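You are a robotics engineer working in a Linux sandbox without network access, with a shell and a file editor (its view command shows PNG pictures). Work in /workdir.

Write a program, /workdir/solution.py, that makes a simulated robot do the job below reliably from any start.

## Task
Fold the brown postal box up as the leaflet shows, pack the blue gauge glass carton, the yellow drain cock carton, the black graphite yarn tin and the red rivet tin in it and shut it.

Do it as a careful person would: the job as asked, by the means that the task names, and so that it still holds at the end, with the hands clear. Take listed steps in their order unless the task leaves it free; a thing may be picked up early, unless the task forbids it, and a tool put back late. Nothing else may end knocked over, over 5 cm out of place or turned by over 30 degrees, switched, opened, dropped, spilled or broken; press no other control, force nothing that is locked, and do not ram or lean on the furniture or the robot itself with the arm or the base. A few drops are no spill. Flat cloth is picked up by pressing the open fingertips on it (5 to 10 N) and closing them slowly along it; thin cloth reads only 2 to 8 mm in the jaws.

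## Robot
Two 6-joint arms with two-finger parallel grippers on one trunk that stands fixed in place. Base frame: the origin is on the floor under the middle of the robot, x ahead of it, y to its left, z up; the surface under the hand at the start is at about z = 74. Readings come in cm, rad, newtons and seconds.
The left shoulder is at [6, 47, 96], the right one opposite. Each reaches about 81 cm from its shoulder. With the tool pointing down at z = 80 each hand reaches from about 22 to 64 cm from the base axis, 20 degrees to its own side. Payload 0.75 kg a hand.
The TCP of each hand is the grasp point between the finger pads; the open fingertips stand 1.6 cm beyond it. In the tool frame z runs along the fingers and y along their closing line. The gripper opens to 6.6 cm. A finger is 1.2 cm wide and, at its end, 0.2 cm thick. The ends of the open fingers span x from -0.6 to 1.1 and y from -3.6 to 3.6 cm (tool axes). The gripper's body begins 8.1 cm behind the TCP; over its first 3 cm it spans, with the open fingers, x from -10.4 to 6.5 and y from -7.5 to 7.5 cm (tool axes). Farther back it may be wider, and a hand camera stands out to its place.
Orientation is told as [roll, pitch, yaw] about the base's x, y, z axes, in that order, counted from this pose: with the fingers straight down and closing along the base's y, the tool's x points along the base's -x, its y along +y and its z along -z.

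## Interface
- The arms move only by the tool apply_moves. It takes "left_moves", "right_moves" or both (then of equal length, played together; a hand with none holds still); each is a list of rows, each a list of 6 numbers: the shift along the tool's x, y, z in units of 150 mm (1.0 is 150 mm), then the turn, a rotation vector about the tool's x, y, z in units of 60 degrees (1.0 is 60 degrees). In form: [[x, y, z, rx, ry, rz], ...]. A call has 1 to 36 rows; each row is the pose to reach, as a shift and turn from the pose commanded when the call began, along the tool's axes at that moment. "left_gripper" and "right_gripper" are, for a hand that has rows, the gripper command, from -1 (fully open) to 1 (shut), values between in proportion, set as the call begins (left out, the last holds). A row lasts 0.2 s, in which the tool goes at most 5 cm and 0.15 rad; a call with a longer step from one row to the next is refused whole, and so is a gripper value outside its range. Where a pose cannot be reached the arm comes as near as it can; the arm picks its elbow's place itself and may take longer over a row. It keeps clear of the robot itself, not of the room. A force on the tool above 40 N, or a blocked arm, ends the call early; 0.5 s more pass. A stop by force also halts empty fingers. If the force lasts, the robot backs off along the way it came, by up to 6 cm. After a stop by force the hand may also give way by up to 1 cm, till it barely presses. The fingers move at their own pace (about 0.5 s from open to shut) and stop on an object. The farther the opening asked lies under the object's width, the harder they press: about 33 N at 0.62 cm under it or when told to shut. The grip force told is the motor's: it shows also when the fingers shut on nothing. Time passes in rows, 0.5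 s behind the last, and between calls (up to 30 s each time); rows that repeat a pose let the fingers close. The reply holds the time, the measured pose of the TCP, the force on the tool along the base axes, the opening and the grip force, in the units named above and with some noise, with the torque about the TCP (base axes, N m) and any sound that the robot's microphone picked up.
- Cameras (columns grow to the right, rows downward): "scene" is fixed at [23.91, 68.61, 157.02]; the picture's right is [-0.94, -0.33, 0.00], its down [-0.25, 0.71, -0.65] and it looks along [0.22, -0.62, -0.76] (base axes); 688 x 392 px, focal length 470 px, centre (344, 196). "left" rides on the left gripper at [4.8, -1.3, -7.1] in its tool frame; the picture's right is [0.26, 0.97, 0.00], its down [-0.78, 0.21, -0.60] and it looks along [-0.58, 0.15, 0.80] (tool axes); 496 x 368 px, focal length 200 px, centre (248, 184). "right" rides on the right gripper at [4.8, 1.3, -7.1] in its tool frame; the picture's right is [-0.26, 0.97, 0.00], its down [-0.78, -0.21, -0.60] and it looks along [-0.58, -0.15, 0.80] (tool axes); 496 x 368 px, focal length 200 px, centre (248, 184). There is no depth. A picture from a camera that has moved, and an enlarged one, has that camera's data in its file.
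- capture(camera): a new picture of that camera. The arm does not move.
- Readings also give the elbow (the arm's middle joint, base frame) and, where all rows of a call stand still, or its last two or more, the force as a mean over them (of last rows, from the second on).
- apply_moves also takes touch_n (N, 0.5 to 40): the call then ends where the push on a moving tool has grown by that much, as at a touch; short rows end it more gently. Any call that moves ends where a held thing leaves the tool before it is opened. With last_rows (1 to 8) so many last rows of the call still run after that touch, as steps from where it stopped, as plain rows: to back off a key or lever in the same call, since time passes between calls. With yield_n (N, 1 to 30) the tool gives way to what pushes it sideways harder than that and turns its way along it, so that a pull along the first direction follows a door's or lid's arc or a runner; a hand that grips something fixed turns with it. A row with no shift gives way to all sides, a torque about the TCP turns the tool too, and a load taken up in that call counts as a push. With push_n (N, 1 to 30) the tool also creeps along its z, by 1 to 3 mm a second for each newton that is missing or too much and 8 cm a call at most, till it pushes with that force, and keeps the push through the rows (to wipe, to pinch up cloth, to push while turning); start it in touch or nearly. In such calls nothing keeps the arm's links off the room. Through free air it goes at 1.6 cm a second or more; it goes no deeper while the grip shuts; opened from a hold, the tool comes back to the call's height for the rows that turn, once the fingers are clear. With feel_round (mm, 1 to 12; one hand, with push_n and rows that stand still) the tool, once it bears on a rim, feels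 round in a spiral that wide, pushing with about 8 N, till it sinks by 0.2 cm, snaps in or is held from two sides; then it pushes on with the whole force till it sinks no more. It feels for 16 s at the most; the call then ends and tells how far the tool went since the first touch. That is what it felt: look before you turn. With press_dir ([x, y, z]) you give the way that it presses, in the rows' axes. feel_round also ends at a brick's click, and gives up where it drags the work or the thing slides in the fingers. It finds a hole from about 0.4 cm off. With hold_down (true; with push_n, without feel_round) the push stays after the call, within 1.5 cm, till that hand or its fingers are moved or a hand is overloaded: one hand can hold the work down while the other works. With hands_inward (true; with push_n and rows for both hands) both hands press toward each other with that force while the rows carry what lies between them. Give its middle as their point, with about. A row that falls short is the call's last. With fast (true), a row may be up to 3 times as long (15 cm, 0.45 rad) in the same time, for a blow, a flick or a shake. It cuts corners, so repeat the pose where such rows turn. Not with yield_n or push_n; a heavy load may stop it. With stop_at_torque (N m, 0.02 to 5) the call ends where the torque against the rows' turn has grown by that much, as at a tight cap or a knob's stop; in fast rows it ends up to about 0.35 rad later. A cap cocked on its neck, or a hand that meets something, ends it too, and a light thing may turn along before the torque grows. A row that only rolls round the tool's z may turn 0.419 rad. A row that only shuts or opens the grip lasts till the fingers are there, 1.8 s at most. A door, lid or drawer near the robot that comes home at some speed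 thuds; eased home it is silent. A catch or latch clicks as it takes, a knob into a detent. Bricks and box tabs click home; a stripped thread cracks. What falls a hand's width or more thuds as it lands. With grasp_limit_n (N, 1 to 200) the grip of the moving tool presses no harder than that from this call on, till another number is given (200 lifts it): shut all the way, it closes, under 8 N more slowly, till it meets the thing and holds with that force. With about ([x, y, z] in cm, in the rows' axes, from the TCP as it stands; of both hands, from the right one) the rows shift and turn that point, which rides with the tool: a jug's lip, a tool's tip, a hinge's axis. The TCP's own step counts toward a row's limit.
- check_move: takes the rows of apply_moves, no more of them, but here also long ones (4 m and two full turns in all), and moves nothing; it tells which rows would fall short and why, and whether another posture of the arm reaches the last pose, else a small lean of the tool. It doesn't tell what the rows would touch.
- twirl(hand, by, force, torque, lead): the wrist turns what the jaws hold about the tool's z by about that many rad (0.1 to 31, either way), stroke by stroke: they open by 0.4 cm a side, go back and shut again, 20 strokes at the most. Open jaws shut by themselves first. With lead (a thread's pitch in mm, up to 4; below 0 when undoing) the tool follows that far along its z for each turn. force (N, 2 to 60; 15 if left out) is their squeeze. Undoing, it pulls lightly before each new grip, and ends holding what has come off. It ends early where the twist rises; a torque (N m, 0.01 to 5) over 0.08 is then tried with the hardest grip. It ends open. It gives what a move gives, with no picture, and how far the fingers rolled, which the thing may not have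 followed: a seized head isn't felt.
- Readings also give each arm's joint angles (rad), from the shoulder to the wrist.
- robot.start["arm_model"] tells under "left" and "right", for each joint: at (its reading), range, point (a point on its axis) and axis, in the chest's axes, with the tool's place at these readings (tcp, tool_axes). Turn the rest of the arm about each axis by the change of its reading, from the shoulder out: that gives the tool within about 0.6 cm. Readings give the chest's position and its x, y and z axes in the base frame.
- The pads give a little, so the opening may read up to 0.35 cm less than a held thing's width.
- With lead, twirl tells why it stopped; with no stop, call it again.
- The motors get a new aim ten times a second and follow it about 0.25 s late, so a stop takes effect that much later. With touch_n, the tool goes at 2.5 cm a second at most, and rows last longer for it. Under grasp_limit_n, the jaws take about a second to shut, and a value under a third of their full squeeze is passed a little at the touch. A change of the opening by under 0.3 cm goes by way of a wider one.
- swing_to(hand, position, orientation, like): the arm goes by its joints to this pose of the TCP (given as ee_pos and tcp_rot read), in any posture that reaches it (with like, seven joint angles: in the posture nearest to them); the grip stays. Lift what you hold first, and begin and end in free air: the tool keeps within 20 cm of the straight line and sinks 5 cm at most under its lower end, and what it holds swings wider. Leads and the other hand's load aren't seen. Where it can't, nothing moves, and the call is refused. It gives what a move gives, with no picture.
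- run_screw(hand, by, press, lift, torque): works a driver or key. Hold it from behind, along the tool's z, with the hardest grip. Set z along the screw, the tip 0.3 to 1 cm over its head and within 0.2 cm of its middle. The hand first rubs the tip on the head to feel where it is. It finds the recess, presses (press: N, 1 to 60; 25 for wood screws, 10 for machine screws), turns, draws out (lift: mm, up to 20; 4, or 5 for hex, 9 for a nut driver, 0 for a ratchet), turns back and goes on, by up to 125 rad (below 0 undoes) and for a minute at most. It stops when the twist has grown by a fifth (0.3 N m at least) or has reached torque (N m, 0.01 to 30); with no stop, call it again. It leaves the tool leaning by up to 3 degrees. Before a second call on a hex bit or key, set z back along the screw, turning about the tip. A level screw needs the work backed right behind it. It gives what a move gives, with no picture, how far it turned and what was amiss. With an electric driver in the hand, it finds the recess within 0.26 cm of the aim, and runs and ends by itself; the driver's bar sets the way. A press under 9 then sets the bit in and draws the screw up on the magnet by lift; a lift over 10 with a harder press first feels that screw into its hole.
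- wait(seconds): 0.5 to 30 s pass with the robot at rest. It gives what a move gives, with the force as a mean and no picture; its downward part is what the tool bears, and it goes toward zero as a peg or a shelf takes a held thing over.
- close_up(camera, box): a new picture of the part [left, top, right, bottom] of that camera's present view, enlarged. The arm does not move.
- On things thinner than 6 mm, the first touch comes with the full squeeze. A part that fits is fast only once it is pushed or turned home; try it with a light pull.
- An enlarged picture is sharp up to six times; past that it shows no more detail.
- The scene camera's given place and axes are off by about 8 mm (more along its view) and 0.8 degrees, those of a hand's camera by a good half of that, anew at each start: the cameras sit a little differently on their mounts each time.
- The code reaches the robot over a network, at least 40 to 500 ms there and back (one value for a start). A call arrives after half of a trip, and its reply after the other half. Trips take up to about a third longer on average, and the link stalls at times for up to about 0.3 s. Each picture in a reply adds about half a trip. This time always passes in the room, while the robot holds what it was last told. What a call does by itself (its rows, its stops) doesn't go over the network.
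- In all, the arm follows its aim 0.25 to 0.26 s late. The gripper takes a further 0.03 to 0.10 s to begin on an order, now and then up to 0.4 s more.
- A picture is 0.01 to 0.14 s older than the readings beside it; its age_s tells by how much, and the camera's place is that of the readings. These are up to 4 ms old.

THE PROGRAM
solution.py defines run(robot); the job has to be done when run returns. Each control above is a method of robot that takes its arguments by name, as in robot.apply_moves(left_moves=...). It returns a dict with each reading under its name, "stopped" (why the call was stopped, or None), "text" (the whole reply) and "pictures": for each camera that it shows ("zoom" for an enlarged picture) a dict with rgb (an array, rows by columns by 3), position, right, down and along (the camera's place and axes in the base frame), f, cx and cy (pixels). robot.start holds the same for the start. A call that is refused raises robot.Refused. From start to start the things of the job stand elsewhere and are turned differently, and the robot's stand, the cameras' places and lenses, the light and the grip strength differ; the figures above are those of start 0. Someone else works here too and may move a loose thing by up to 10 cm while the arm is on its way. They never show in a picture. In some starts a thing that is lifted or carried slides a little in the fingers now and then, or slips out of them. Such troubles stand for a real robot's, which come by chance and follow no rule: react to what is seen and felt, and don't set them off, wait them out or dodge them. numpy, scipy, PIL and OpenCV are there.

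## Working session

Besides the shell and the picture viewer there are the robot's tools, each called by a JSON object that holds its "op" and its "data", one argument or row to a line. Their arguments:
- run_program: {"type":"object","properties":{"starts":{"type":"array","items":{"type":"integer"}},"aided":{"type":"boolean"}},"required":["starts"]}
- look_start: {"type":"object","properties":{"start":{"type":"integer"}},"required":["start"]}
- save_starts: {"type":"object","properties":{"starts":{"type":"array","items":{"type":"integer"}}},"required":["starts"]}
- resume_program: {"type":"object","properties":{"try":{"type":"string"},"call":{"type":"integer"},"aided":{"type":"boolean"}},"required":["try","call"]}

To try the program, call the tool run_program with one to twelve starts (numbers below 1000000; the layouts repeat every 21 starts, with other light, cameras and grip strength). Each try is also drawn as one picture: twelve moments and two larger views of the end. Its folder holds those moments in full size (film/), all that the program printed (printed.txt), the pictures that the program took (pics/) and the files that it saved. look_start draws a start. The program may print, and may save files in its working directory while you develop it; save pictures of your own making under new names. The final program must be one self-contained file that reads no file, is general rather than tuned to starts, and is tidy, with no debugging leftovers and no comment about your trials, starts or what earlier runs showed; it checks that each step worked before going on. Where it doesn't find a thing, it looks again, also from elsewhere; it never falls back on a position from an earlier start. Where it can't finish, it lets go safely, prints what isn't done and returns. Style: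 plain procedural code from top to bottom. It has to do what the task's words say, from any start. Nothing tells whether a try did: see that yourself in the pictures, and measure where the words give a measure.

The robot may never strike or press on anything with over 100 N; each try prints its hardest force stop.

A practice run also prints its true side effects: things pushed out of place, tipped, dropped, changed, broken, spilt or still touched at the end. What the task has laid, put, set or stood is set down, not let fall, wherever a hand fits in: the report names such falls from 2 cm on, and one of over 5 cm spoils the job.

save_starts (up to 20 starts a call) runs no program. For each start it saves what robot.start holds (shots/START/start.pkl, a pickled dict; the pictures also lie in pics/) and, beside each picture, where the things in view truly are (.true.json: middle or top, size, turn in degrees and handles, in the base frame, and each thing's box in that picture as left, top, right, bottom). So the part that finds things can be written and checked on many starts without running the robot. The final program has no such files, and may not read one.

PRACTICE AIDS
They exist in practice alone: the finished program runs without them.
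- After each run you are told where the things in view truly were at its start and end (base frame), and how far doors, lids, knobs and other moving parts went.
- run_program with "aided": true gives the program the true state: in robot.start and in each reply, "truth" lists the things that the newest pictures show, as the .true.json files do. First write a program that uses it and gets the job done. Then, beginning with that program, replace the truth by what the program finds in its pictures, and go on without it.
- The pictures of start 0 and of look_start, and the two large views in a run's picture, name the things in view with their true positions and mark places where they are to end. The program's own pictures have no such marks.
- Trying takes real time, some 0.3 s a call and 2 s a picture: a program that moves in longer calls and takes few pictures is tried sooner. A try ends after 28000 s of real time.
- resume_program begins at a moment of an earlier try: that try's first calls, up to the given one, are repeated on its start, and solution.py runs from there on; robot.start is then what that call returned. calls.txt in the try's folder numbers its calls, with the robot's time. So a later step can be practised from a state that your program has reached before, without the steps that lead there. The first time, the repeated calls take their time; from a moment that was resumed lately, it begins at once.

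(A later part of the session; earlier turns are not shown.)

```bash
    go('right', on_tuck(79, 108, 1.9), step=0.5, other=cradle(91, 81), hold=1)
    status('entered', HANDS)  #DEV
    go('right', shifted(state['right'], -3 * U + 2 * Z), other=cradle(91, 86), step=1.5, hold=1)
    go('left', cradle(91, 92), step=0.5, hold=3)
    status('home', HANDS)  #DEV
    go('left', shifted(state['left'], 3 * U + 12 * Z), step=1.5)
    go('right', shifted(state['right'], -4 * U + 8 * Z))
    park('right')
    BOX.update({'back wall': 90.0, 'lid': 90.0, 'tuck flap': 90.0})


def shut_lid():
    lower_lid()
    tuck_in()


def shut():
    locate('back wall')
    work('shut the lid', shut_lid, lambda: BOX['lid'] > 86, 'lid', 'back wall', 'tuck flap')


def run(robot):
    begin(robot)
    stages = [('fold the box', fold_box), ('pack the four things', pack), ('shut the box', shut)]
    try:
        calibrate()
        while stages:
            stages[0][1]()
            stages.pop(0)
    except (Failed, robot.Refused) as trouble:
        print(f"Stopped: {trouble}. Not done: {', '.join(what for what, _ in stages)}.")
    clear_hands()
E
python3 - <<'E'
s=open('y_dev.py').read()
i=s.index('def run(robot):')
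s=s[:i]
s=s.replace("STATES[state['reading']['clock']]=pickle.dumps(({k:v for k,v in state.items() if k not in('robot','reading')},TR,DEV))",
 "STATES[state['reading']['clock']]=pickle.dumps((lean_state(),TR,DEV,BOX))")
s=s.replace("a,b,c=pickle.loads(st[k]); state.update(a);","a,b,c,d=pickle.loads(st[k]); BOX.update(d); state.update(a);")
s=s.replace("'state':{k:v for k,v in state.items() if k not in('robot','reading')},","'state':lean_state(),'box':dict(BOX),")
s=s.replace("d=DEV['scenecam']","d=placed(state['scene'],state['errors']['scene'])")
s=s.replace("b=TR['brown postal box']; box={'x':b['centre'][0],'y':b['centre'][1],'yaw':b['yaw']+90}","b=TR['brown postal box']; box={'x':b['centre'][0],'y':b['centre'][1],'yaw':b['yaw']+90,'tilt':0}")
s=s.replace("for k in PANELS if abs(box.get(k,0))>1.4)","for k in PANELS if abs(box.get(k,0))>1.4)")
s+='''
def lean_state():
    d={k:v for k,v in state.items() if k not in('robot','reading')}
    if 'scene' in d: d['scene']={k:(v if k not in('rgb','red','card','bench') else np.broadcast_to(np.uint8(0),(392,688))[:,:] if 0 else None) for k,v in d['scene'].items()}
    return d
def dev_checkpoint(what):
    keep(); save_states(); log(f"    checkpoint t={state['reading']['clock']} real={time.time()-T0:.0f}")
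def dev_located(box,views,flaps,share):
    s=f"   seen#{DEV['pics']} {box['x']:.1f} {box['y']:.1f} {box['yaw']:.1f} share={share:.2f} "
    if TR:
        t=true_box(); s+=f"err={box['x']-t['x']:.1f},{box['y']-t['y']:.1f},{box['yaw']-t['yaw']:.1f} "+' '.join(f"{short(k)}={box[k]:.0f}/{t[k]:.0f}" for k in flaps)+(f" tilt={t['tilt']}" if t['tilt'] else '')
    else: s+=' '.join(f"{short(k)}={box[k]:.0f}" for k in flaps)
    log(s)
    pickle.dump((dict(BOX),box,flaps,len(views)),open(f"loc{DEV['pics']:03d}.pkl",'wb'))
def dev_item(name,view,score,point,yaw):
    s=f"   item#{DEV['pics']} {name.split()[0]} {view['camera']} {score:.2f} {point.round(1)} {yaw:.0f}"
    if name in TR: s+=f" err={(point-TR[name]['centre']+Z).round(1)} {(yaw-TR[name]['yaw']+90)%180-90:.0f}"+(f" tilt={TR[name]['tilt']}" if TR[name]['tilt'] else '')
    log(s)
T0=time.time()
whole_run=run
def run(robot):
    try:
        if robot.start['clock']>0:
            state['robot']=robot; state['reading']=robot.start; dev_resume(robot,RESUME); dev_note(robot.start); DEV['calls']-=1
            body(robot)
        elif 'fresh' in globals(): begin(robot); fresh(robot)
        else: whole_run(robot)
    finally: save_states(); log('end',state['reading']['clock'],f'real={time.time()-T0:.0f}')
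'''
open('y_dev.py','w').write(s)
s=open('c_vision.py').read()
s=s.replace("np.array(view['red'].shape[::-1])","2 * view['centre']")
open('c_vision.py','w').write(s)
s=open('off.py').read()
s=s.replace("'d_steps','y_dev'","'d_steps','e_pack','y_dev'").replace("DEV['seen']=d['seen']","DEV['seen']=d['seen']; BOX.update(d.get('box',{}))")
open('off.py','w').write(s)
E
sed -i 's/d_steps.py y_dev.py/d_steps.py e_pack.py y_dev.py/' ../mk3.sh; echo "" > e.py; sh ../mk3.sh
cat > /tmp/t.py <<'E'
exec(open('/workdir/dev/v3/off.py').read())
load_start(10)
BOX.update(TURNED_PLACE); BOX.update({'left side':75,'right side':76,'left front ear':84})
name='left front ear'; V=box_axes(BOX)[2]
grasp = shifted(ear_pose(name, 88, 86), -0.1 * Z)
path = [swung(grasp, crease(BOX, 'front wall')[0] + 0.2 * Z, V, -angle) for angle in np.linspace(0, 46, 7)]
print(posture_for('left',path), path[-1][0], path[-1][0]-20*path[-1][1][:,2])
BOX.update(PACKING_PLACE)
for a in ((22,0,13),(58,0,10),(92,15,4.6),(92,68,4.6),(91,92,4.6)): p=cradle(*a); print(a,p[0],p[1][:,2],p[1][:,1])
E
python3 /tmp/t.py; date
```

```text
(array([ 0.82,  0.4 ,  0.  ,  2.  , -0.08,  0.69, -2.29]), True) [32.84 15.99 77.88] [31.44  1.64 91.74]
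(22, 0, 13) [38.75 42.36 79.5 ] [-0.   -0.85 -0.53] [ 0.    0.53 -0.85]
(58, 0, 10) [38.75 33.76 85.44] [-0.   -0.85 -0.53] [ 0.    0.53 -0.85]
(92, 15, 4.6) [38.75 24.42 82.21] [-0.   -0.85 -0.53] [ 0.    0.53 -0.85]
(92, 68, 4.6) [38.75 21.6  80.61] [-0.   -0.57 -0.82] [ 0.    0.82 -0.57]
(91, 92, 4.6) [38.75 21.21 79.78] [-0.   -0.26 -0.96] [ 0.    0.96 -0.26]
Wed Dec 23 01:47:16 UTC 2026
```

```bash
cd /workdir/dev/v3; wc -l *; cat a_model.py b_arms.py
```

```text
  178 a_model.py
  239 b_arms.py
  302 c_vision.py
  511 d_steps.py
    1 e.py
  205 e_pack.py
   15 off.py
  101 y_dev.py
 1552 total
import cv2
import numpy as np
from scipy.spatial.transform import Rotation

HANDS = ('left', 'right')
OTHER = {'left': 'right', 'right': 'left'}
SHOULDER = {'left': np.array([6.0, 47.0, 96.0]), 'right': np.array([6.0, -47.0, 96.0])}
X, Y, Z = np.eye(3)
TOOL_DOWN = np.diag([-1.0, 1.0, -1.0])
BENCH = 74.0
BOARD = 75.0
CARD = 0.3


def mirrored(points):
    return [(u, -v) for u, v in points]


def both_halves(points):
    return points + mirrored(points)[::-1]


# The blank, flat, in cm: u runs from the front wall to the lid and v to the left.
# name: (parent, point on the crease, way from the crease to the free edge, outline)
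SIDE = [(-7.4, 10.16), (-7.4, 14.95), (7.35, 14.95), (7.35, 10.16)]
FRONT_EAR = [(-7.33, 14.79), (-11.35, 14.79), (-13.3, 13.85), (-13.3, 10.47), (-7.33, 10.47)]
BACK_EAR = [(7.33, 14.74), (10.85, 14.74), (12.85, 13.72), (12.85, 10.45), (7.33, 10.45)]
WING = [(13.1, 9.72), (13.25, 10.43), (13.75, 11.23), (14.65, 12.05), (16.0, 12.88), (17.5, 13.61),
        (24.5, 13.61), (26.0, 9.72)]
INNER_WALL = [(-13.14, 9.9), (-17.8, 9.64), (-17.8, 7.35), (-18.3, 7.1), (-18.3, 4.25), (-17.8, 4.0)]
PANELS = {
    'base': (None, (0, 0), (1, 0), both_halves([(-7.66, 10.16), (7.66, 10.16)])),
    'left side': ('base', (0, 10.16), (0, 1), SIDE),
    'right side': ('base', (0, -10.16), (0, -1), mirrored(SIDE)),
    'left front ear': ('left side', (-7.33, 12.6), (-1, 0), FRONT_EAR),
    'right front ear': ('right side', (-7.33, -12.6), (-1, 0), mirrored(FRONT_EAR)),
    'left back ear': ('left side', (7.33, 12.6), (1, 0), BACK_EAR),
    'right back ear': ('right side', (7.33, -12.6), (1, 0), mirrored(BACK_EAR)),
    'front wall': ('base', (-7.66, 0), (-1, 0), both_halves([(-7.66, 10.25), (-12.47, 10.3)])),
    'wall top': ('front wall', (-12.47, 0), (-1, 0), both_halves([(-12.47, 9.9), (-13.14, 9.9)])),
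    'inner wall': ('wall top', (-13.14, 0), (-1, 0), both_halves(INNER_WALL)),
    'back wall': ('base', (7.66, 0), (1, 0), both_halves([(7.66, 10.14), (12.47, 10.12)])),
    'lid': ('back wall', (12.47, 0), (1, 0), both_halves([(12.47, 9.72), (26.72, 9.72)])),
    'left lid wing': ('lid', (20.5, 9.72), (0, 1), WING),
    'right lid wing': ('lid', (20.5, -9.72), (0, -1), mirrored(WING)),
    'tuck flap': ('lid', (26.72, 0), (1, 0), both_halves([(26.72, 9.15), (30.63, 7.97)])),
}

# name: (length, width, and the place u, v in the box). All are 2 cm tall; the tins are round.
ITEMS = {
    'yellow drain cock carton': (5.8, 3.8, 0.2, 5.9),
    'blue gauge glass carton': (7.4, 3.2, 0.2, -6.0),
    'red rivet tin': (4.2, 4.2, 3.2, -0.2),
    'black graphite yarn tin': (4.8, 4.8, -2.5, -0.2),
}

# How far off the readings may be: a camera's shift (cm) and turn (rad), an arm's shift and joint offsets.
HAND_SPREAD = np.array([0.4, 0.4, 0.6] + [0.008] * 3 + [0.6] * 3 + [0.008, 0.012, 0.001, 0.012, 0.05, 0.05, 0.05])
ERROR_SPREAD = {'left': HAND_SPREAD, 'right': HAND_SPREAD, 'scene': np.array([0.8, 0.8, 1.3] + [0.014] * 3)}

# How far a joint trails its command (rad), and per cm of lever: the friction under load, and the sag.
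FRICTION = np.array([2, 0, 0, 0, 3, 3, 3]) * 1e-3
LOAD_FRICTION = np.array([0, 0.25, 0, 0.25, 0, 0, 0]) * 1e-3
SAG = np.array([0, 0.34, 0, 0.25, 0, 0, 0]) * 1e-3

state = {'aim': {}, 'trim': {hand: np.zeros(3) for hand in HANDS}, 'heard': ''}

# What is known of the box: x, y and yaw of its floor, its tilt forward, and each flap's angle, in degrees.
BOX = {'x': 40.0, 'y': 22.0, 'yaw': 0.0, 'tilt': 0.0, **{name: 0.0 for name in list(PANELS)[1:]}}


class Failed(Exception):
    """A step that could not be done."""


# ---------------------------------------------------------------- geometry

def unit(v):
    v = np.asarray(v, float)
    return v / np.linalg.norm(v)


def rotation(vector):
    return cv2.Rodrigues(np.asarray(vector, float))[0]


def turn(axis, degrees):
    return rotation(unit(axis) * np.radians(degrees))


def rotation_vector(R):
    return Rotation.from_matrix(R).as_rotvec()


def sin(degrees):
    return np.sin(np.radians(degrees))


def cos(degrees):
    return np.cos(np.radians(degrees))


def level(azimuth):
    return np.array([cos(azimuth), sin(azimuth), 0.0])


def leaning(way, lean):
    return sin(lean) * way - cos(lean) * Z


def axes(z, x):
    """Tool axes with the fingers along z and the hand camera on the side of x."""
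    z = unit(z)
    x = unit(x - z * (x @ z))
    return np.column_stack([x, np.cross(z, x), z])


def tip_pose(tip, R, y=0.0):
    """The TCP pose that puts a fingertip (y cm off the middle) at tip."""
    return np.asarray(tip, float) - R @ np.array([0.25, y, 1.6]), R


def swung(pose, point, axis, degrees):
    Q = turn(axis, degrees)
    return point + Q @ (pose[0] - point), Q @ pose[1]


def shifted(pose, shift):
    return pose[0] + shift, pose[1]


def steps(start, end, size):
    return np.linspace(start, end, int(np.ceil(abs(end - start) / size)) + 1)[1:]


def box_axes(box):
    """Middle of the box's floor on the bench, and the ways to its back and to its left."""
    return (np.array([box['x'], box['y'], BENCH]), np.array([cos(box['yaw']), sin(box['yaw']), 0]),
            np.array([-sin(box['yaw']), cos(box['yaw']), 0]))


def box_point(box, u, v, w=0.0):
    origin, U, V = box_axes(box)
    return origin + u * U + v * V + w * Z


def moved(box, shift, yaw=0.0):
    return {**box, 'x': box['x'] + shift[0], 'y': box['y'] + shift[1], 'yaw': box['yaw'] + yaw}


def panel_frames(box):
    """For each panel (R, t): the point (u, v, 0) of the flat blank lies at R (u, v, 0) + t."""
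    frames = {}
    for name, (parent, point, way, _) in PANELS.items():
        if parent is None:
            Q, foot = turn(box_axes(box)[2], -box['tilt']), box_point(box, -7.8, 0)
            frames[name] = Q @ turn(Z, box['yaw']), foot + Q @ (box_point(box, 0, 0, CARD / 2) - foot)
        else:
            R, t = frames[parent]
            point = np.array([*point, 0.0])
            Q = rotation(np.radians(box[name]) * np.array([way[1], -way[0], 0]))
            frames[name] = R @ Q, t + R @ (point - Q @ point)
    return frames


def on_panel(box, name, u, v, w=0.0):
    R, t = panel_frames(box)[name]
    return R @ [u, v, w] + t


def crease(box, name):
    """A flap's crease: its middle, the way to the free edge when unfolded, the parent's inner normal
    and the axis about which the flap folds."""
    parent, point, way, _ = PANELS[name]
    R, t = panel_frames(box)[parent]
    out, normal = R @ np.array([*way, 0.0]), R[:, 2]
    return R @ np.array([*point, 0.0]) + t, out, normal, np.cross(out, normal)



# ---------------------------------------------------------------- the arms
# Poses are (position, axes) as they truly are. The readings are off by the errors in state['errors'],
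# which calibrate() measures: for each camera its shift and turn, and for a hand also its arm's shift
# and the offsets of its joints.

def chain(hand, angles):
    """The TCP's pose at these joint angles, and each joint's place and axis."""
    model = state['arms'][hand]
    R, t, points, ways = np.eye(3), state['chest'], [], []
    for point, axis, at, angle in zip(model['point'], model['axis'], model['at'], angles):
        points.append(R @ point + t)
        ways.append(R @ axis)
        Q = rotation(axis * (angle - at))
        R, t = R @ Q, t + R @ (point - Q @ point)
    return R @ model['tcp'] + t, R @ model['tool_axes'].T, np.array(points), np.array(ways)


def arm_error(hand, angles, errors):
    """(Q, t): what is read at p lies truly at Q p + t."""
    p0, R0 = chain(hand, angles)[:2]
    p1, R1 = chain(hand, angles + errors[9:])[:2]
    Q = R1 @ R0.T
    return Q, p1 + errors[6:9] - Q @ p0


def joints_for(hand, pose, angles):
    """The joint readings that come nearest to a pose, starting from angles, and whether they reach it."""
    errors, (low, high) = state['errors'][hand], state['arms'][hand]['range'].T
    for _ in range(50):
        p, R, points, ways = chain(hand, angles + errors[9:])
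        miss = np.r_[(pose[0] - p - errors[6:9]) / 20, rotation_vector(pose[1] @ R.T)]
        if np.linalg.norm(miss) < 2e-3:
            return angles, True
        J = np.hstack([np.cross(ways, p - points) / 20, ways]).T
        change = J.T @ np.linalg.solve(J @ J.T + 1e-3 * np.eye(6), miss)
        angles = np.clip(angles + change * min(1, 0.3 / np.abs(change).max()), low * 0.98, high * 0.98)
    return angles, False


def between(start, end, count):
    """So many poses at even steps, the last of them the end."""
    w = rotation_vector(start[1].T @ end[1])
    return [(start[0] + (end[0] - start[0]) * share, start[1] @ rotation(w * share))
            for share in np.arange(1, count + 1) / count]


def along(poses, step, angle):
    """The poses, with as many between them as keep each step and turn this small."""
    path = poses[:1]
    for start, end in zip(poses, poses[1:]):
        size = max(np.linalg.norm(end[0] - start[0]) / step, np.linalg.norm(rotation_vector(start[1].T @ end[1])) / angle)
        path += between(start, end, max(1, int(np.ceil(size - 1e-6))))
    return path


def posture_for(hand, poses):
    """The joint readings at the first pose from which the arm follows the rest best, and whether it can."""
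    way = poses[0][0] - SHOULDER[hand]
    waist = np.arctan2(way[1], way[0]) * state['arms'][hand]['axis'][0, 2]
    choices = []
    for forearm, roll in ((0, 0), (0, -2), (0, 2), (1.5, -2), (1.5, 1), (-1.5, 2), (-1.5, -1)):
        first = angles = joints_for(hand, poses[0], np.array([waist, 0.4, 0, 1.7, forearm, 1.0, roll]))[0]
        misses = 0
        for pose in along(poses, 6, 0.4):
            angles, reached = joints_for(hand, pose, angles)
            misses += not reached
        choices.append((misses, abs(first[4]), list(first)))
        if misses == 0 and abs(first[4]) < 1.6:
            break
    misses, _, first = min(choices)
    return np.array(first), misses == 0


def as_read(hand, pose, angles):
    Q, t = arm_error(hand, angles, state['errors'][hand])
    return Q.T @ (pose[0] - t), Q.T @ pose[1]


def joints(hand):
    return np.array(state['reading'][hand + '_joint angles'])


def measured(hand):
    reading = state['reading']
    Q, t = arm_error(hand, joints(hand), state['errors'][hand])
    R = Rotation.from_euler('xyz', reading[hand + '_tcp_rot']).as_matrix() @ TOOL_DOWN
    return Q @ reading[hand + '_ee_pos'] + t, Q @ R


def fingertip(hand, y=0.0):
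    p, R = measured(hand)
    return p + R @ [0.25, y, 1.6]


def opening(hand):
    return state['reading'][hand + '_gripper_width']


def note(reply):
    state['reading'] = reply
    state['heard'] += ' '.join(line for line in reply['text'].splitlines() if line.startswith('heard'))
    dev_note(reply)  #DEV
    return reply['stopped'] or ('out of reach' if 'out of reach' in reply['text'] else None)


def command_for(hand, pose, angles, drift):
    """The command that brings the soft joints to this pose: it leads each joint by its friction, the way it
    has been moving (drift, -1 to 1), and lifts shoulder and elbow by their sag."""
    p0, R0, points, ways = chain(hand, angles)
    lever = np.cross(ways, p0 - points)[:, 2]
    p1, R1 = chain(hand, angles + (FRICTION + LOAD_FRICTION * np.abs(lever)) * drift + SAG * lever)[:2]
    p, R = as_read(hand, pose, angles)
    return p + p1 - p0 + state['trim'][hand], R1 @ R0.T @ R


def take_up(hand):
    """After a stop the hand is commanded to where it stands."""
    pose = measured(hand)
    state['aim'][hand] = {'command': as_read(hand, pose, joints(hand)), 'drift': np.zeros(7)}
    state[hand] = pose


def aims_along(hand, path):
    aims, drift, angles = [], state['aim'][hand]['drift'], joints_for(hand, state[hand], joints(hand))[0]
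    for pose in path:
        last, (angles, reached) = angles, joints_for(hand, pose, angles)
        drift = np.clip(drift + np.clip((angles - last) * 100, -1, 1), -1, 1)
        aims.append({'pose': pose, 'command': command_for(hand, pose, angles, drift), 'drift': drift})
        dev_row(hand, pose, angles, reached)  #DEV
    return aims


def play(paths, **options):
    """Take each hand through its poses, one a row. Returns why the arms were stopped, or None."""
    aims = {hand: aims_along(hand, path) for hand, path in paths.items()}
    for first in range(0, max(map(len, paths.values())), 36):
        for hand in paths:
            (p0, R0), part = state['aim'][hand]['command'], aims[hand][first:first + 36]
            options[hand + '_moves'] = [np.r_[R0.T @ (p - p0) / 15, rotation_vector(R0.T @ R) * 3 / np.pi].tolist()
                                        for p, R in (aim['command'] for aim in part)]
            state[hand], state['aim'][hand] = part[-1]['pose'], part[-1]
        stopped = note(state['robot'].apply_moves(**options))
        for hand in paths:
            goal = state[hand]  #DEV
            if stopped:
                take_up(hand)
            dev_moved(hand, goal, options)  #DEV
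        if stopped:
            return stopped
    return None


def move(hand, poses, step=3.5, width=None, hold=0, angle=0.115, other=None, **options):
    """Take a hand through the poses in straight lines, and the other hand to its pose if one is given."""
    paths = {hand: along([state[hand]] + ([poses] if isinstance(poses, tuple) else poses), step, angle)[1:]}
    if other is not None:
        count = max(len(paths[hand]), len(along([state[OTHER[hand]], other], step, angle)) - 1)
        paths = {hand: between(state[hand], poses, count), OTHER[hand]: between(state[OTHER[hand]], other, count)}
    if width is not None:
        options[hand + '_gripper'] = float(np.clip(1 - width / 3.3, -1, 1))
    return play({hand: path + path[-1:] * hold for hand, path in paths.items()}, **options)


def swing(hand, pose, then=()):
    """Go by the joints to a pose in free air, in a posture that suits the poses to come."""
    angles, fine = posture_for(hand, [pose, *then])
    if not fine: log('  !! no posture', hand, pose[0])  #DEV
    drift, state['trim'][hand] = np.clip((angles - joints(hand)) * 50, -1, 1), np.zeros(3)
    p, R = command_for(hand, pose, angles, drift)
    orientation = Rotation.from_matrix(R @ TOOL_DOWN).as_euler('xyz')
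    note(state['robot'].swing_to(hand=hand, position=p.tolist(), orientation=orientation.tolist(), like=angles.tolist()))
    state[hand], state['aim'][hand] = pose, {'command': (p, R), 'drift': drift}
    dev_moved(hand, pose, {})  #DEV


def grip(hand, width, rows=4):
    move(hand, state[hand], width=width, hold=rows - 1)


def push(hand, way, force, rows, path=None, **options):
    """Creep along way till the hand pushes with that force, and keep that up along the path."""
    way = as_read(hand, state[hand], joints(hand))[1].T @ way
    return move(hand, path or state[hand], hold=rows, push_n=force, press_dir=way.tolist(), **options)


def trim(hand):
    """The hand stands in free air: from now on aim off by as much as it misses its place."""
    state['trim'][hand] = np.clip(state['trim'][hand] + state[hand][0] - measured(hand)[0], -2.5, 2.5)


def lean_for(hand, tip, way, least=0.0, reach=56.5):
    """The least lean of the fingers toward way, in degrees, with which the wrist is within reach."""
    for lean in np.arange(least, 66, 1.0):
        wrist = tip - 21.6 * (sin(lean) * way - cos(lean) * Z)
        if np.linalg.norm(wrist - SHOULDER[hand]) < reach:
            break
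    return lean


def go(hand, poses, **options):
    stopped = move(hand, poses, **options)
    if stopped:
        raise Failed(f'the {hand} hand was stopped: {stopped}')


def shove(hand, pose, **options):
    """Go to a pose with card between the jaws that is not meant to stay there."""
    for _ in range(3):
        if 'left the tool' not in (move(hand, pose, **options) or ''):
            break


def let_go(hand, rise):
    """Lift a pressing hand off; its command has crept some way under the surface."""
    move(hand, shifted(state[hand], rise * Z), step=2.5)
    swing(hand, measured(hand))


def release(hand, width, back=7.0):
    grip(hand, width, 3)
    move(hand, shifted(state[hand], -back * state[hand][1][:, 2]), step=2)
    status('released', [hand])  #DEV


def park(hand):
    pose = np.array([22.0, 30.0, 108.0] if hand == 'left' else [32.0, -30.0, 98.0]), TOOL_DOWN
    if np.linalg.norm(state[hand][0] - pose[0]) > 0.1:
        swing(hand, pose)


def clear_hands():
    """Let go of the card, draw back along the fingers and park."""
    for hand in HANDS:
        if measured(hand)[0][2] < BENCH + 22:
            release(hand, max(opening(hand), 3.0), 8)
            move(hand, shifted(state[hand], 8 * Z))
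        park(hand)
```

```bash
cd /workdir/dev/v3; cat c_vision.py
```

```text
# ---------------------------------------------------------------- seeing

def view_of(camera, picture):
    """A picture with its maps of what looks like card and what like the bench."""
    red, green, blue = cv2.split(np.asarray(picture['rgb'], np.float32))
    warm = (red - green) / (red + green + 30)
    yellow = (green - blue) / (green + blue + 30)
    view = {'camera': camera, 'f': picture['f'], 'centre': np.array([picture['cx'], picture['cy']]),
            'read': (np.array(picture['position']), np.column_stack([picture[k] for k in ('right', 'down', 'along')])),
            'angles': joints(camera) if camera in HANDS else None, 'rgb': picture['rgb'], 'red': red,
            'card': ramp(warm, 0.02, 0.07) * ramp(warm, 0.27, 0.22) * ramp(red, 35, 55) * ramp(yellow, 0, 0.03),
            'bench': ramp(warm, -0.02, -0.07)}
    return placed(view, state['errors'][camera])


def ramp(values, zero, one):
    return np.clip((values - zero) / (one - zero), 0, 1)


def placed(view, errors):
    """The view with its camera where these errors put it."""
    eye, C = view['read']
    eye, C = eye + C @ errors[:3], C @ rotation(errors[3:6])
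    if len(errors) > 6:
        Q, t = arm_error(view['camera'], view['angles'], errors)
        eye, C = Q @ eye + t, Q @ C
    return {**view, 'eye': eye, 'axes': C}


def look(camera):
    reply = state['robot'].capture(camera=camera)
    dev_look(camera, reply)  #DEV
    return view_of(camera, reply['pictures'][camera])


def look_closely(points):
    """An enlarged picture of these points from the scene camera."""
    view = placed(state['scene'], state['errors']['scene'])
    pixels, size = project(view, points), 2 * view['centre']
    corners = np.r_[np.clip(pixels.min(axis=0), 0, size - 60), np.clip(pixels.max(axis=0), 60, size)]
    reply = state['robot'].close_up(camera='scene', box=corners.astype(int).tolist())
    dev_look('scene', reply)  #DEV
    return view_of('scene', reply['pictures']['zoom'])


def project(view, points):
    seen = (points - view['eye']) @ view['axes']
    return view['centre'] + view['f'] * seen[..., :2] / np.maximum(seen[..., 2:], 1.0)


def sample(image, pixels):
    pixels = np.clip(pixels - 0.5, -5, 3000).astype(np.float32)
    values = cv2.remap(image, pixels[..., 0], pixels[..., 1], cv2.INTER_LINEAR)
    return values.reshape(pixels.shape[:-1])


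def edge_samples():
    """Points along the panels' outlines: the panel's number, the point and the way out of the panel;
    and a map of the flat blank that holds the panels' numbers."""
    samples, chart = [], np.full((700, 1100), -1, np.int16)
    for number, (_, _, _, corners) in enumerate(PANELS.values()):
        corners = np.array(corners, np.float32)
        cv2.fillPoly(chart, [np.round(corners * 20 + (400, 350)).astype(np.int32)], number)
        sense = np.sign(cv2.contourArea(corners, True))
        for a, b in zip(corners, np.roll(corners, -1, axis=0)):
            length = np.linalg.norm(b - a)
            way = (b - a) / length
            samples += [[number, *(a + way * d), 0, sense * way[1], -sense * way[0], 0]
                        for d in np.arange(0.4, length - 0.35, 0.8)]
    samples = np.array(samples)
    return samples[:, 0].astype(int), samples[:, 1:4], samples[:, 4:], chart


EDGE_PANEL, EDGE_POINT, EDGE_WAY, CHART = edge_samples()


def first_hit(frames, eye, points):
    """How far along the ray from the eye to each point (1 is the point) the box is met first."""
    nearest = np.full(len(points), np.inf)
    for number, (R, t) in enumerate(frames.values()):
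        start, ways = (eye - t) @ R, (points - eye) @ R
        share = -start[2] / (ways[:, 2] + 1e-9)
        cell = np.clip((start[:2] + share[:, None] * ways[:, :2]) * 20 + (400.5, 350.5), 0, (1099, 699)).astype(int)
        hit = (CHART[cell[:, 1], cell[:, 0]] == number) & (share > 0)
        nearest[hit] = np.minimum(nearest[hit], share[hit])
    return nearest


def edges_of(box, eye):
    """The edge samples on the panels' faces toward the eye, their ways out, and the faces' normals."""
    frames = panel_frames(box)
    R, t = (np.array(part)[EDGE_PANEL] for part in zip(*frames.values()))
    points = np.einsum('nij,nj->ni', R, EDGE_POINT) + t
    normals = R[:, :, 2] * np.sign(np.sum((eye - points) * R[:, :, 2], axis=1))[:, None]
    return points + normals * CARD / 2, np.einsum('nij,nj->ni', R, EDGE_WAY), normals, frames


def silhouette(box, view):
    """The edge samples that have card on one side and none on the other: their numbers, pixels,
    ways out in the picture, and the width of the dark cut edge there."""
    points, ways, normals, frames = edges_of(box, view['eye'])
    along = np.cross(normals, ways)
    sight = points - view['eye']
    out = np.cross(along, sight)
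    out *= (np.sign(np.sum(out * ways, axis=1)) / np.linalg.norm(out, axis=1))[:, None]
    keep = sight @ view['axes'][:, 2] > 4
    keep &= np.sum(out * ways, axis=1) > 0.25
    for distance in (0.35, 0.8):
        keep &= np.isinf(first_hit(frames, view['eye'], points + distance * out))
    pixels = project(view, points)
    tangent = project(view, points + 0.1 * along) - pixels
    across = tangent[:, ::-1] * (1, -1) / (np.linalg.norm(tangent, axis=1, keepdims=True) + 1e-9)
    across *= np.sign(np.sum(across * (project(view, points + 0.1 * out) - pixels), axis=1))[:, None]
    cut = np.maximum(0, np.sum(across * (project(view, points - CARD * normals) - pixels), axis=1))
    return np.flatnonzero(keep), pixels[keep], across[keep], cut[keep]


def match_edges(box, view, reach):
    """Search across the box's outline for the step from card to bench: sample numbers, pixels, ways across."""
    numbers, pixels, across, cut = silhouette(box, view)
    if len(numbers) == 0:
        return numbers, pixels, across
    offsets, way = np.arange(-reach, reach + 0.1, 0.5), across[:, None]
    lines = pixels[:, None] + offsets[:, None] * way
    drop = sample(view['red'], lines - way) - sample(view['red'], lines + way)
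    score = sample(view['card'], lines - 2 * way) * sample(view['bench'], lines + (2.5 + cut[:, None, None]) * way)
    score *= np.maximum(drop, 0) * (1 - 0.3 * (offsets / reach) ** 2)
    near = np.abs(offsets - offsets[score.argmax(axis=1), None]) <= 1.5
    weights = np.maximum(drop, 1e-3) ** 4 * near
    found = score.max(axis=1) > 6
    pixels = pixels + (weights @ offsets / weights.sum(axis=1))[:, None] * across
    return numbers[found], pixels[found], across[found]


def edge_misses(box, view, matches):
    numbers, pixels, across = matches
    return np.sum((project(view, edges_of(box, view['eye'])[0][numbers]) - pixels) * across, axis=1)


def fit(misses, start, spread, scale=1.0, prior=None, rounds=4):
    """Robust least squares: misses (pixels) to zero, the unknowns near prior by about their spread."""
    x, prior = np.array(start, float), start if prior is None else prior
    for _ in range(rounds):
        r = misses(x)
        J = np.column_stack([(misses(x + change) - r) * 1e3 for change in np.diag(spread) * 1e-3])
        weights = 1 / (1 + (r / scale) ** 2) / scale ** 2 / 2
        x -= spread * np.linalg.solve(J.T @ (J * weights[:, None]) + np.eye(len(x)),
                                      J.T @ (weights * r) + (x - prior) / spread)
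    return x


def with_values(box, names, values):
    return {**box, **dict(zip(names, map(float, values)))}


def search_place(box, views, distance, degrees):
    """The place within this distance and turn at which the box's outline fits the views best."""
    shifts = np.arange(-distance, distance + 0.01, 0.75)
    shifts = np.stack(np.meshgrid(shifts, shifts, [0.0]), axis=-1).reshape(-1, 1, 3)
    best = (-1, box)
    for yaw in box['yaw'] + np.arange(-degrees, degrees + 0.01, 2.5):
        turned, score = {**box, 'yaw': yaw}, np.zeros(len(shifts))
        for view in views:
            numbers = silhouette(turned, view)[0][::2]
            if len(numbers):
                points, ways = (part[numbers] for part in edges_of(turned, view['eye'])[:2])
                score += np.sum(sample(view['card'], project(view, points - 0.7 * ways + shifts))
                                * sample(view['bench'], project(view, points + 0.9 * ways + shifts)), axis=1)
        if score.max() > best[0]:
            best = score.max(), moved(turned, shifts[score.argmax(), 0])
    return best[1]


def refine(box, views, flaps=(), reaches=(1.5, 0.7, 0.4)):
    """Fit the box's place, and the angles of these flaps, to the edges in the views.
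    Returns the box and the number of edge points that agree."""
    names = ['x', 'y', 'yaw', *flaps]
    first, spread = np.array([box[name] for name in names]), np.array([2.0, 2.0, 5.0] + [12.0] * len(flaps))
    for reach in reaches:
        pixels = [max(3, reach * view['f'] / np.linalg.norm(box_point(box, 0, 0) - view['eye'])) for view in views]
        matches = [match_edges(box, view, size) for view, size in zip(views, pixels)]

        def misses(values):
            guess = with_values(box, names, values)
            return np.concatenate([edge_misses(guess, view, match) for view, match in zip(views, matches)])

        values = fit(misses, [box[name] for name in names], spread, 2.5 * reach, first, rounds=3)
        box = with_values(box, names, values)
    return box, int(np.sum(np.abs(misses(values)) < 1.5))


def agreement(box, views):
    """How many points of the box's outline the views bear out, less those that lie on bare bench."""
    total = 0.0
    for view in views:
        _, pixels, across, cut = silhouette(box, view)
        if len(pixels):
            gap = 0.45 * view['f'] / np.linalg.norm(box_point(box, 0, 0) - view['eye']) * across
            inside, outside = (pixels - gap)[None], (pixels + gap + cut[:, None] * across)[None]
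            total += np.sum(sample(view['card'], inside) * sample(view['bench'], outside) - sample(view['bench'], inside))
    return total


def search_flaps(box, views, flaps):
    """Each flap at the angle that fits the views best; where they tell little it stays as expected."""
    for name in flaps:
        angles = np.r_[box[name], -20:100:4]
        scores = [agreement({**box, name: angle}, views) - 0.04 * abs(angle - box[name]) for angle in angles]
        box = {**box, name: float(angles[np.argmax(scores)])}
    return box


def align_view(box, view):
    """Match a picture of an uncalibrated camera to the flat blank."""
    shifts = np.arange(-50, 51, 2.5)
    shifts = np.stack(np.meshgrid(shifts, shifts), axis=-1).reshape(-1, 1, 2)
    best = (-1, np.zeros(6))
    for roll in np.radians([-7, -3.5, 0, 3.5, 7]):
        _, pixels, across, _ = silhouette(box, placed(view, np.array([0, 0, 0, 0, 0, roll])))
        score = np.sum(sample(view['card'], pixels - 3 * across + shifts)
                       * sample(view['bench'], pixels + 4 * across + shifts), axis=1)
        if score.max() > best[0]:
            right, down = shifts[score.argmax(), 0] / view['f'] / 1.2
            best = score.max(), np.array([0, 0, 0, down, -right, roll])
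    errors = best[1]
    for reach in (14, 8, 4, 3):
        matches = match_edges(box, placed(view, errors), reach)
        errors = fit(lambda x: edge_misses(box, placed(view, x), matches), errors,
                     np.array([1.5, 1.5, 1.5, 0.06, 0.06, 0.06]), reach / 4, np.zeros(6))
    return matches


def fit_errors(box, views):
    """Find the errors of cameras and arms, and the flat blank's place, from these views of it.
    Returns the box and, for each view, how many edge points agree."""
    cameras = sorted({view['camera'] for view in views})
    ends = np.cumsum([3] + [len(ERROR_SPREAD[camera]) for camera in cameras])
    spread = np.concatenate([[3, 3, 4]] + [ERROR_SPREAD[camera] for camera in cameras])

    def unpack(x):
        errors = dict(zip(cameras, np.split(x, ends)[1:]))
        return with_values(box, ('x', 'y', 'yaw'), x), errors, [placed(view, errors[view['camera']]) for view in views]

    def misses(x):
        guess, _, seen = unpack(x)
        return [edge_misses(guess, view, match) for view, match in zip(seen, matches)]

    matches = [align_view(box, view) for view in views]
    x = first = np.r_[box['x'], box['y'], box['yaw'], np.zeros(ends[-1] - 3)]
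    for scale in (12, 3, 1):
        x = fit(lambda x: np.concatenate(misses(x)), x, spread, scale, first, rounds=2)
        if scale < 12:
            guess, errors, seen = unpack(x)
            matches = [match_edges(guess, view, 4) for view in seen]
    state['errors'].update(errors)
    return guess, [int(np.sum(np.abs(part) < 1.2)) for part in misses(x)]


def from_above(view, image, middle, half, yaw=0.0):
    """The square of the level plane about middle, as this picture shows it, at ten pixels to the cm."""
    ticks = np.arange(-half * 10, half * 10 + 1) / 10
    return sample(image, project(view, middle + ticks[None, :, None] * level(yaw) + ticks[:, None, None] * level(yaw + 90)))


def item_maps(view, name):
    """Maps of what has the item's colour, and of what is white like a label."""
    red, green, blue = cv2.split(cv2.GaussianBlur(np.asarray(view['rgb'], np.float32), (0, 0), 0.7))
    warm, yellow = (red - green) / (red + green + 30), (green - blue) / (green + blue + 30)
    light = green / np.average(green, weights=view['bench'] + 1e-4)
    grey = ramp(warm, 0.06, 0.03) * ramp(warm, -0.08, -0.05) * ramp(yellow, 0.07, 0.04)
    colours = {'blue': ramp(yellow, -0.07, -0.14) * ramp(warm, -0.04, -0.1),
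               'yellow': ramp(yellow, 0.17, 0.26) * ramp(warm, -0.03, 0) * ramp(warm, 0.22, 0.16),
               'red': ramp(warm, 0.18, 0.3),
               'black': ramp(light, 0.95, 0.75) * ramp(warm, 0.06, 0.03) * ramp(yellow, 0.04, 0.01) * ramp(yellow, -0.17, -0.12)}
    return colours[name.split()[0]], grey * ramp(light, 0.8, 1.05) * ramp(yellow, -0.12, -0.08)


def item_bands(name, yaw):
    """Masks for the item's top at ten pixels to the cm: its inside, its rim, and a band round it."""
    length, width = ITEMS[name][:2]
    y, x = np.mgrid[-48:49, -48:49] / 10
    u, v = x * cos(yaw) + y * sin(yaw), y * cos(yaw) - x * sin(yaw)
    beyond = np.hypot(u, v) - width / 2 if length == width else np.maximum(abs(u) - length / 2, abs(v) - width / 2)
    bands = beyond < -0.45, (beyond >= -0.45) & (beyond < 0), (beyond >= 0) & (beyond < 0.7)
    return [np.float32(band / band.sum()) for band in bands]


def match_item(name, view, near, distance):
    """Search about near, a point on the surface that the item stands on: how well the best place fits
    (up to 1), that place, and the item's turn."""
    colour, white = (from_above(view, image, near + 1.8 * Z, distance + 5) for image in item_maps(view, name))
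    whole = cv2.morphologyEx(np.maximum(colour, white), cv2.MORPH_CLOSE, np.ones((4, 4), np.uint8))
    best = (0, near, 90.0)
    for yaw in range(0, 180, 5) if 'carton' in name else [90]:
        inside, rim, outside = item_bands(name, yaw)
        score = (cv2.filter2D(whole, -1, (inside + rim) / 2 - outside) - 0.5 * (1 - cv2.filter2D(colour, -1, rim)))[50:-50, 50:-50]
        _, top, _, (column, row) = cv2.minMaxLoc(score)
        if top > best[0]:
            best = top, near + (column / 10 - distance, row / 10 - distance, 0), float(yaw)
    return best
```

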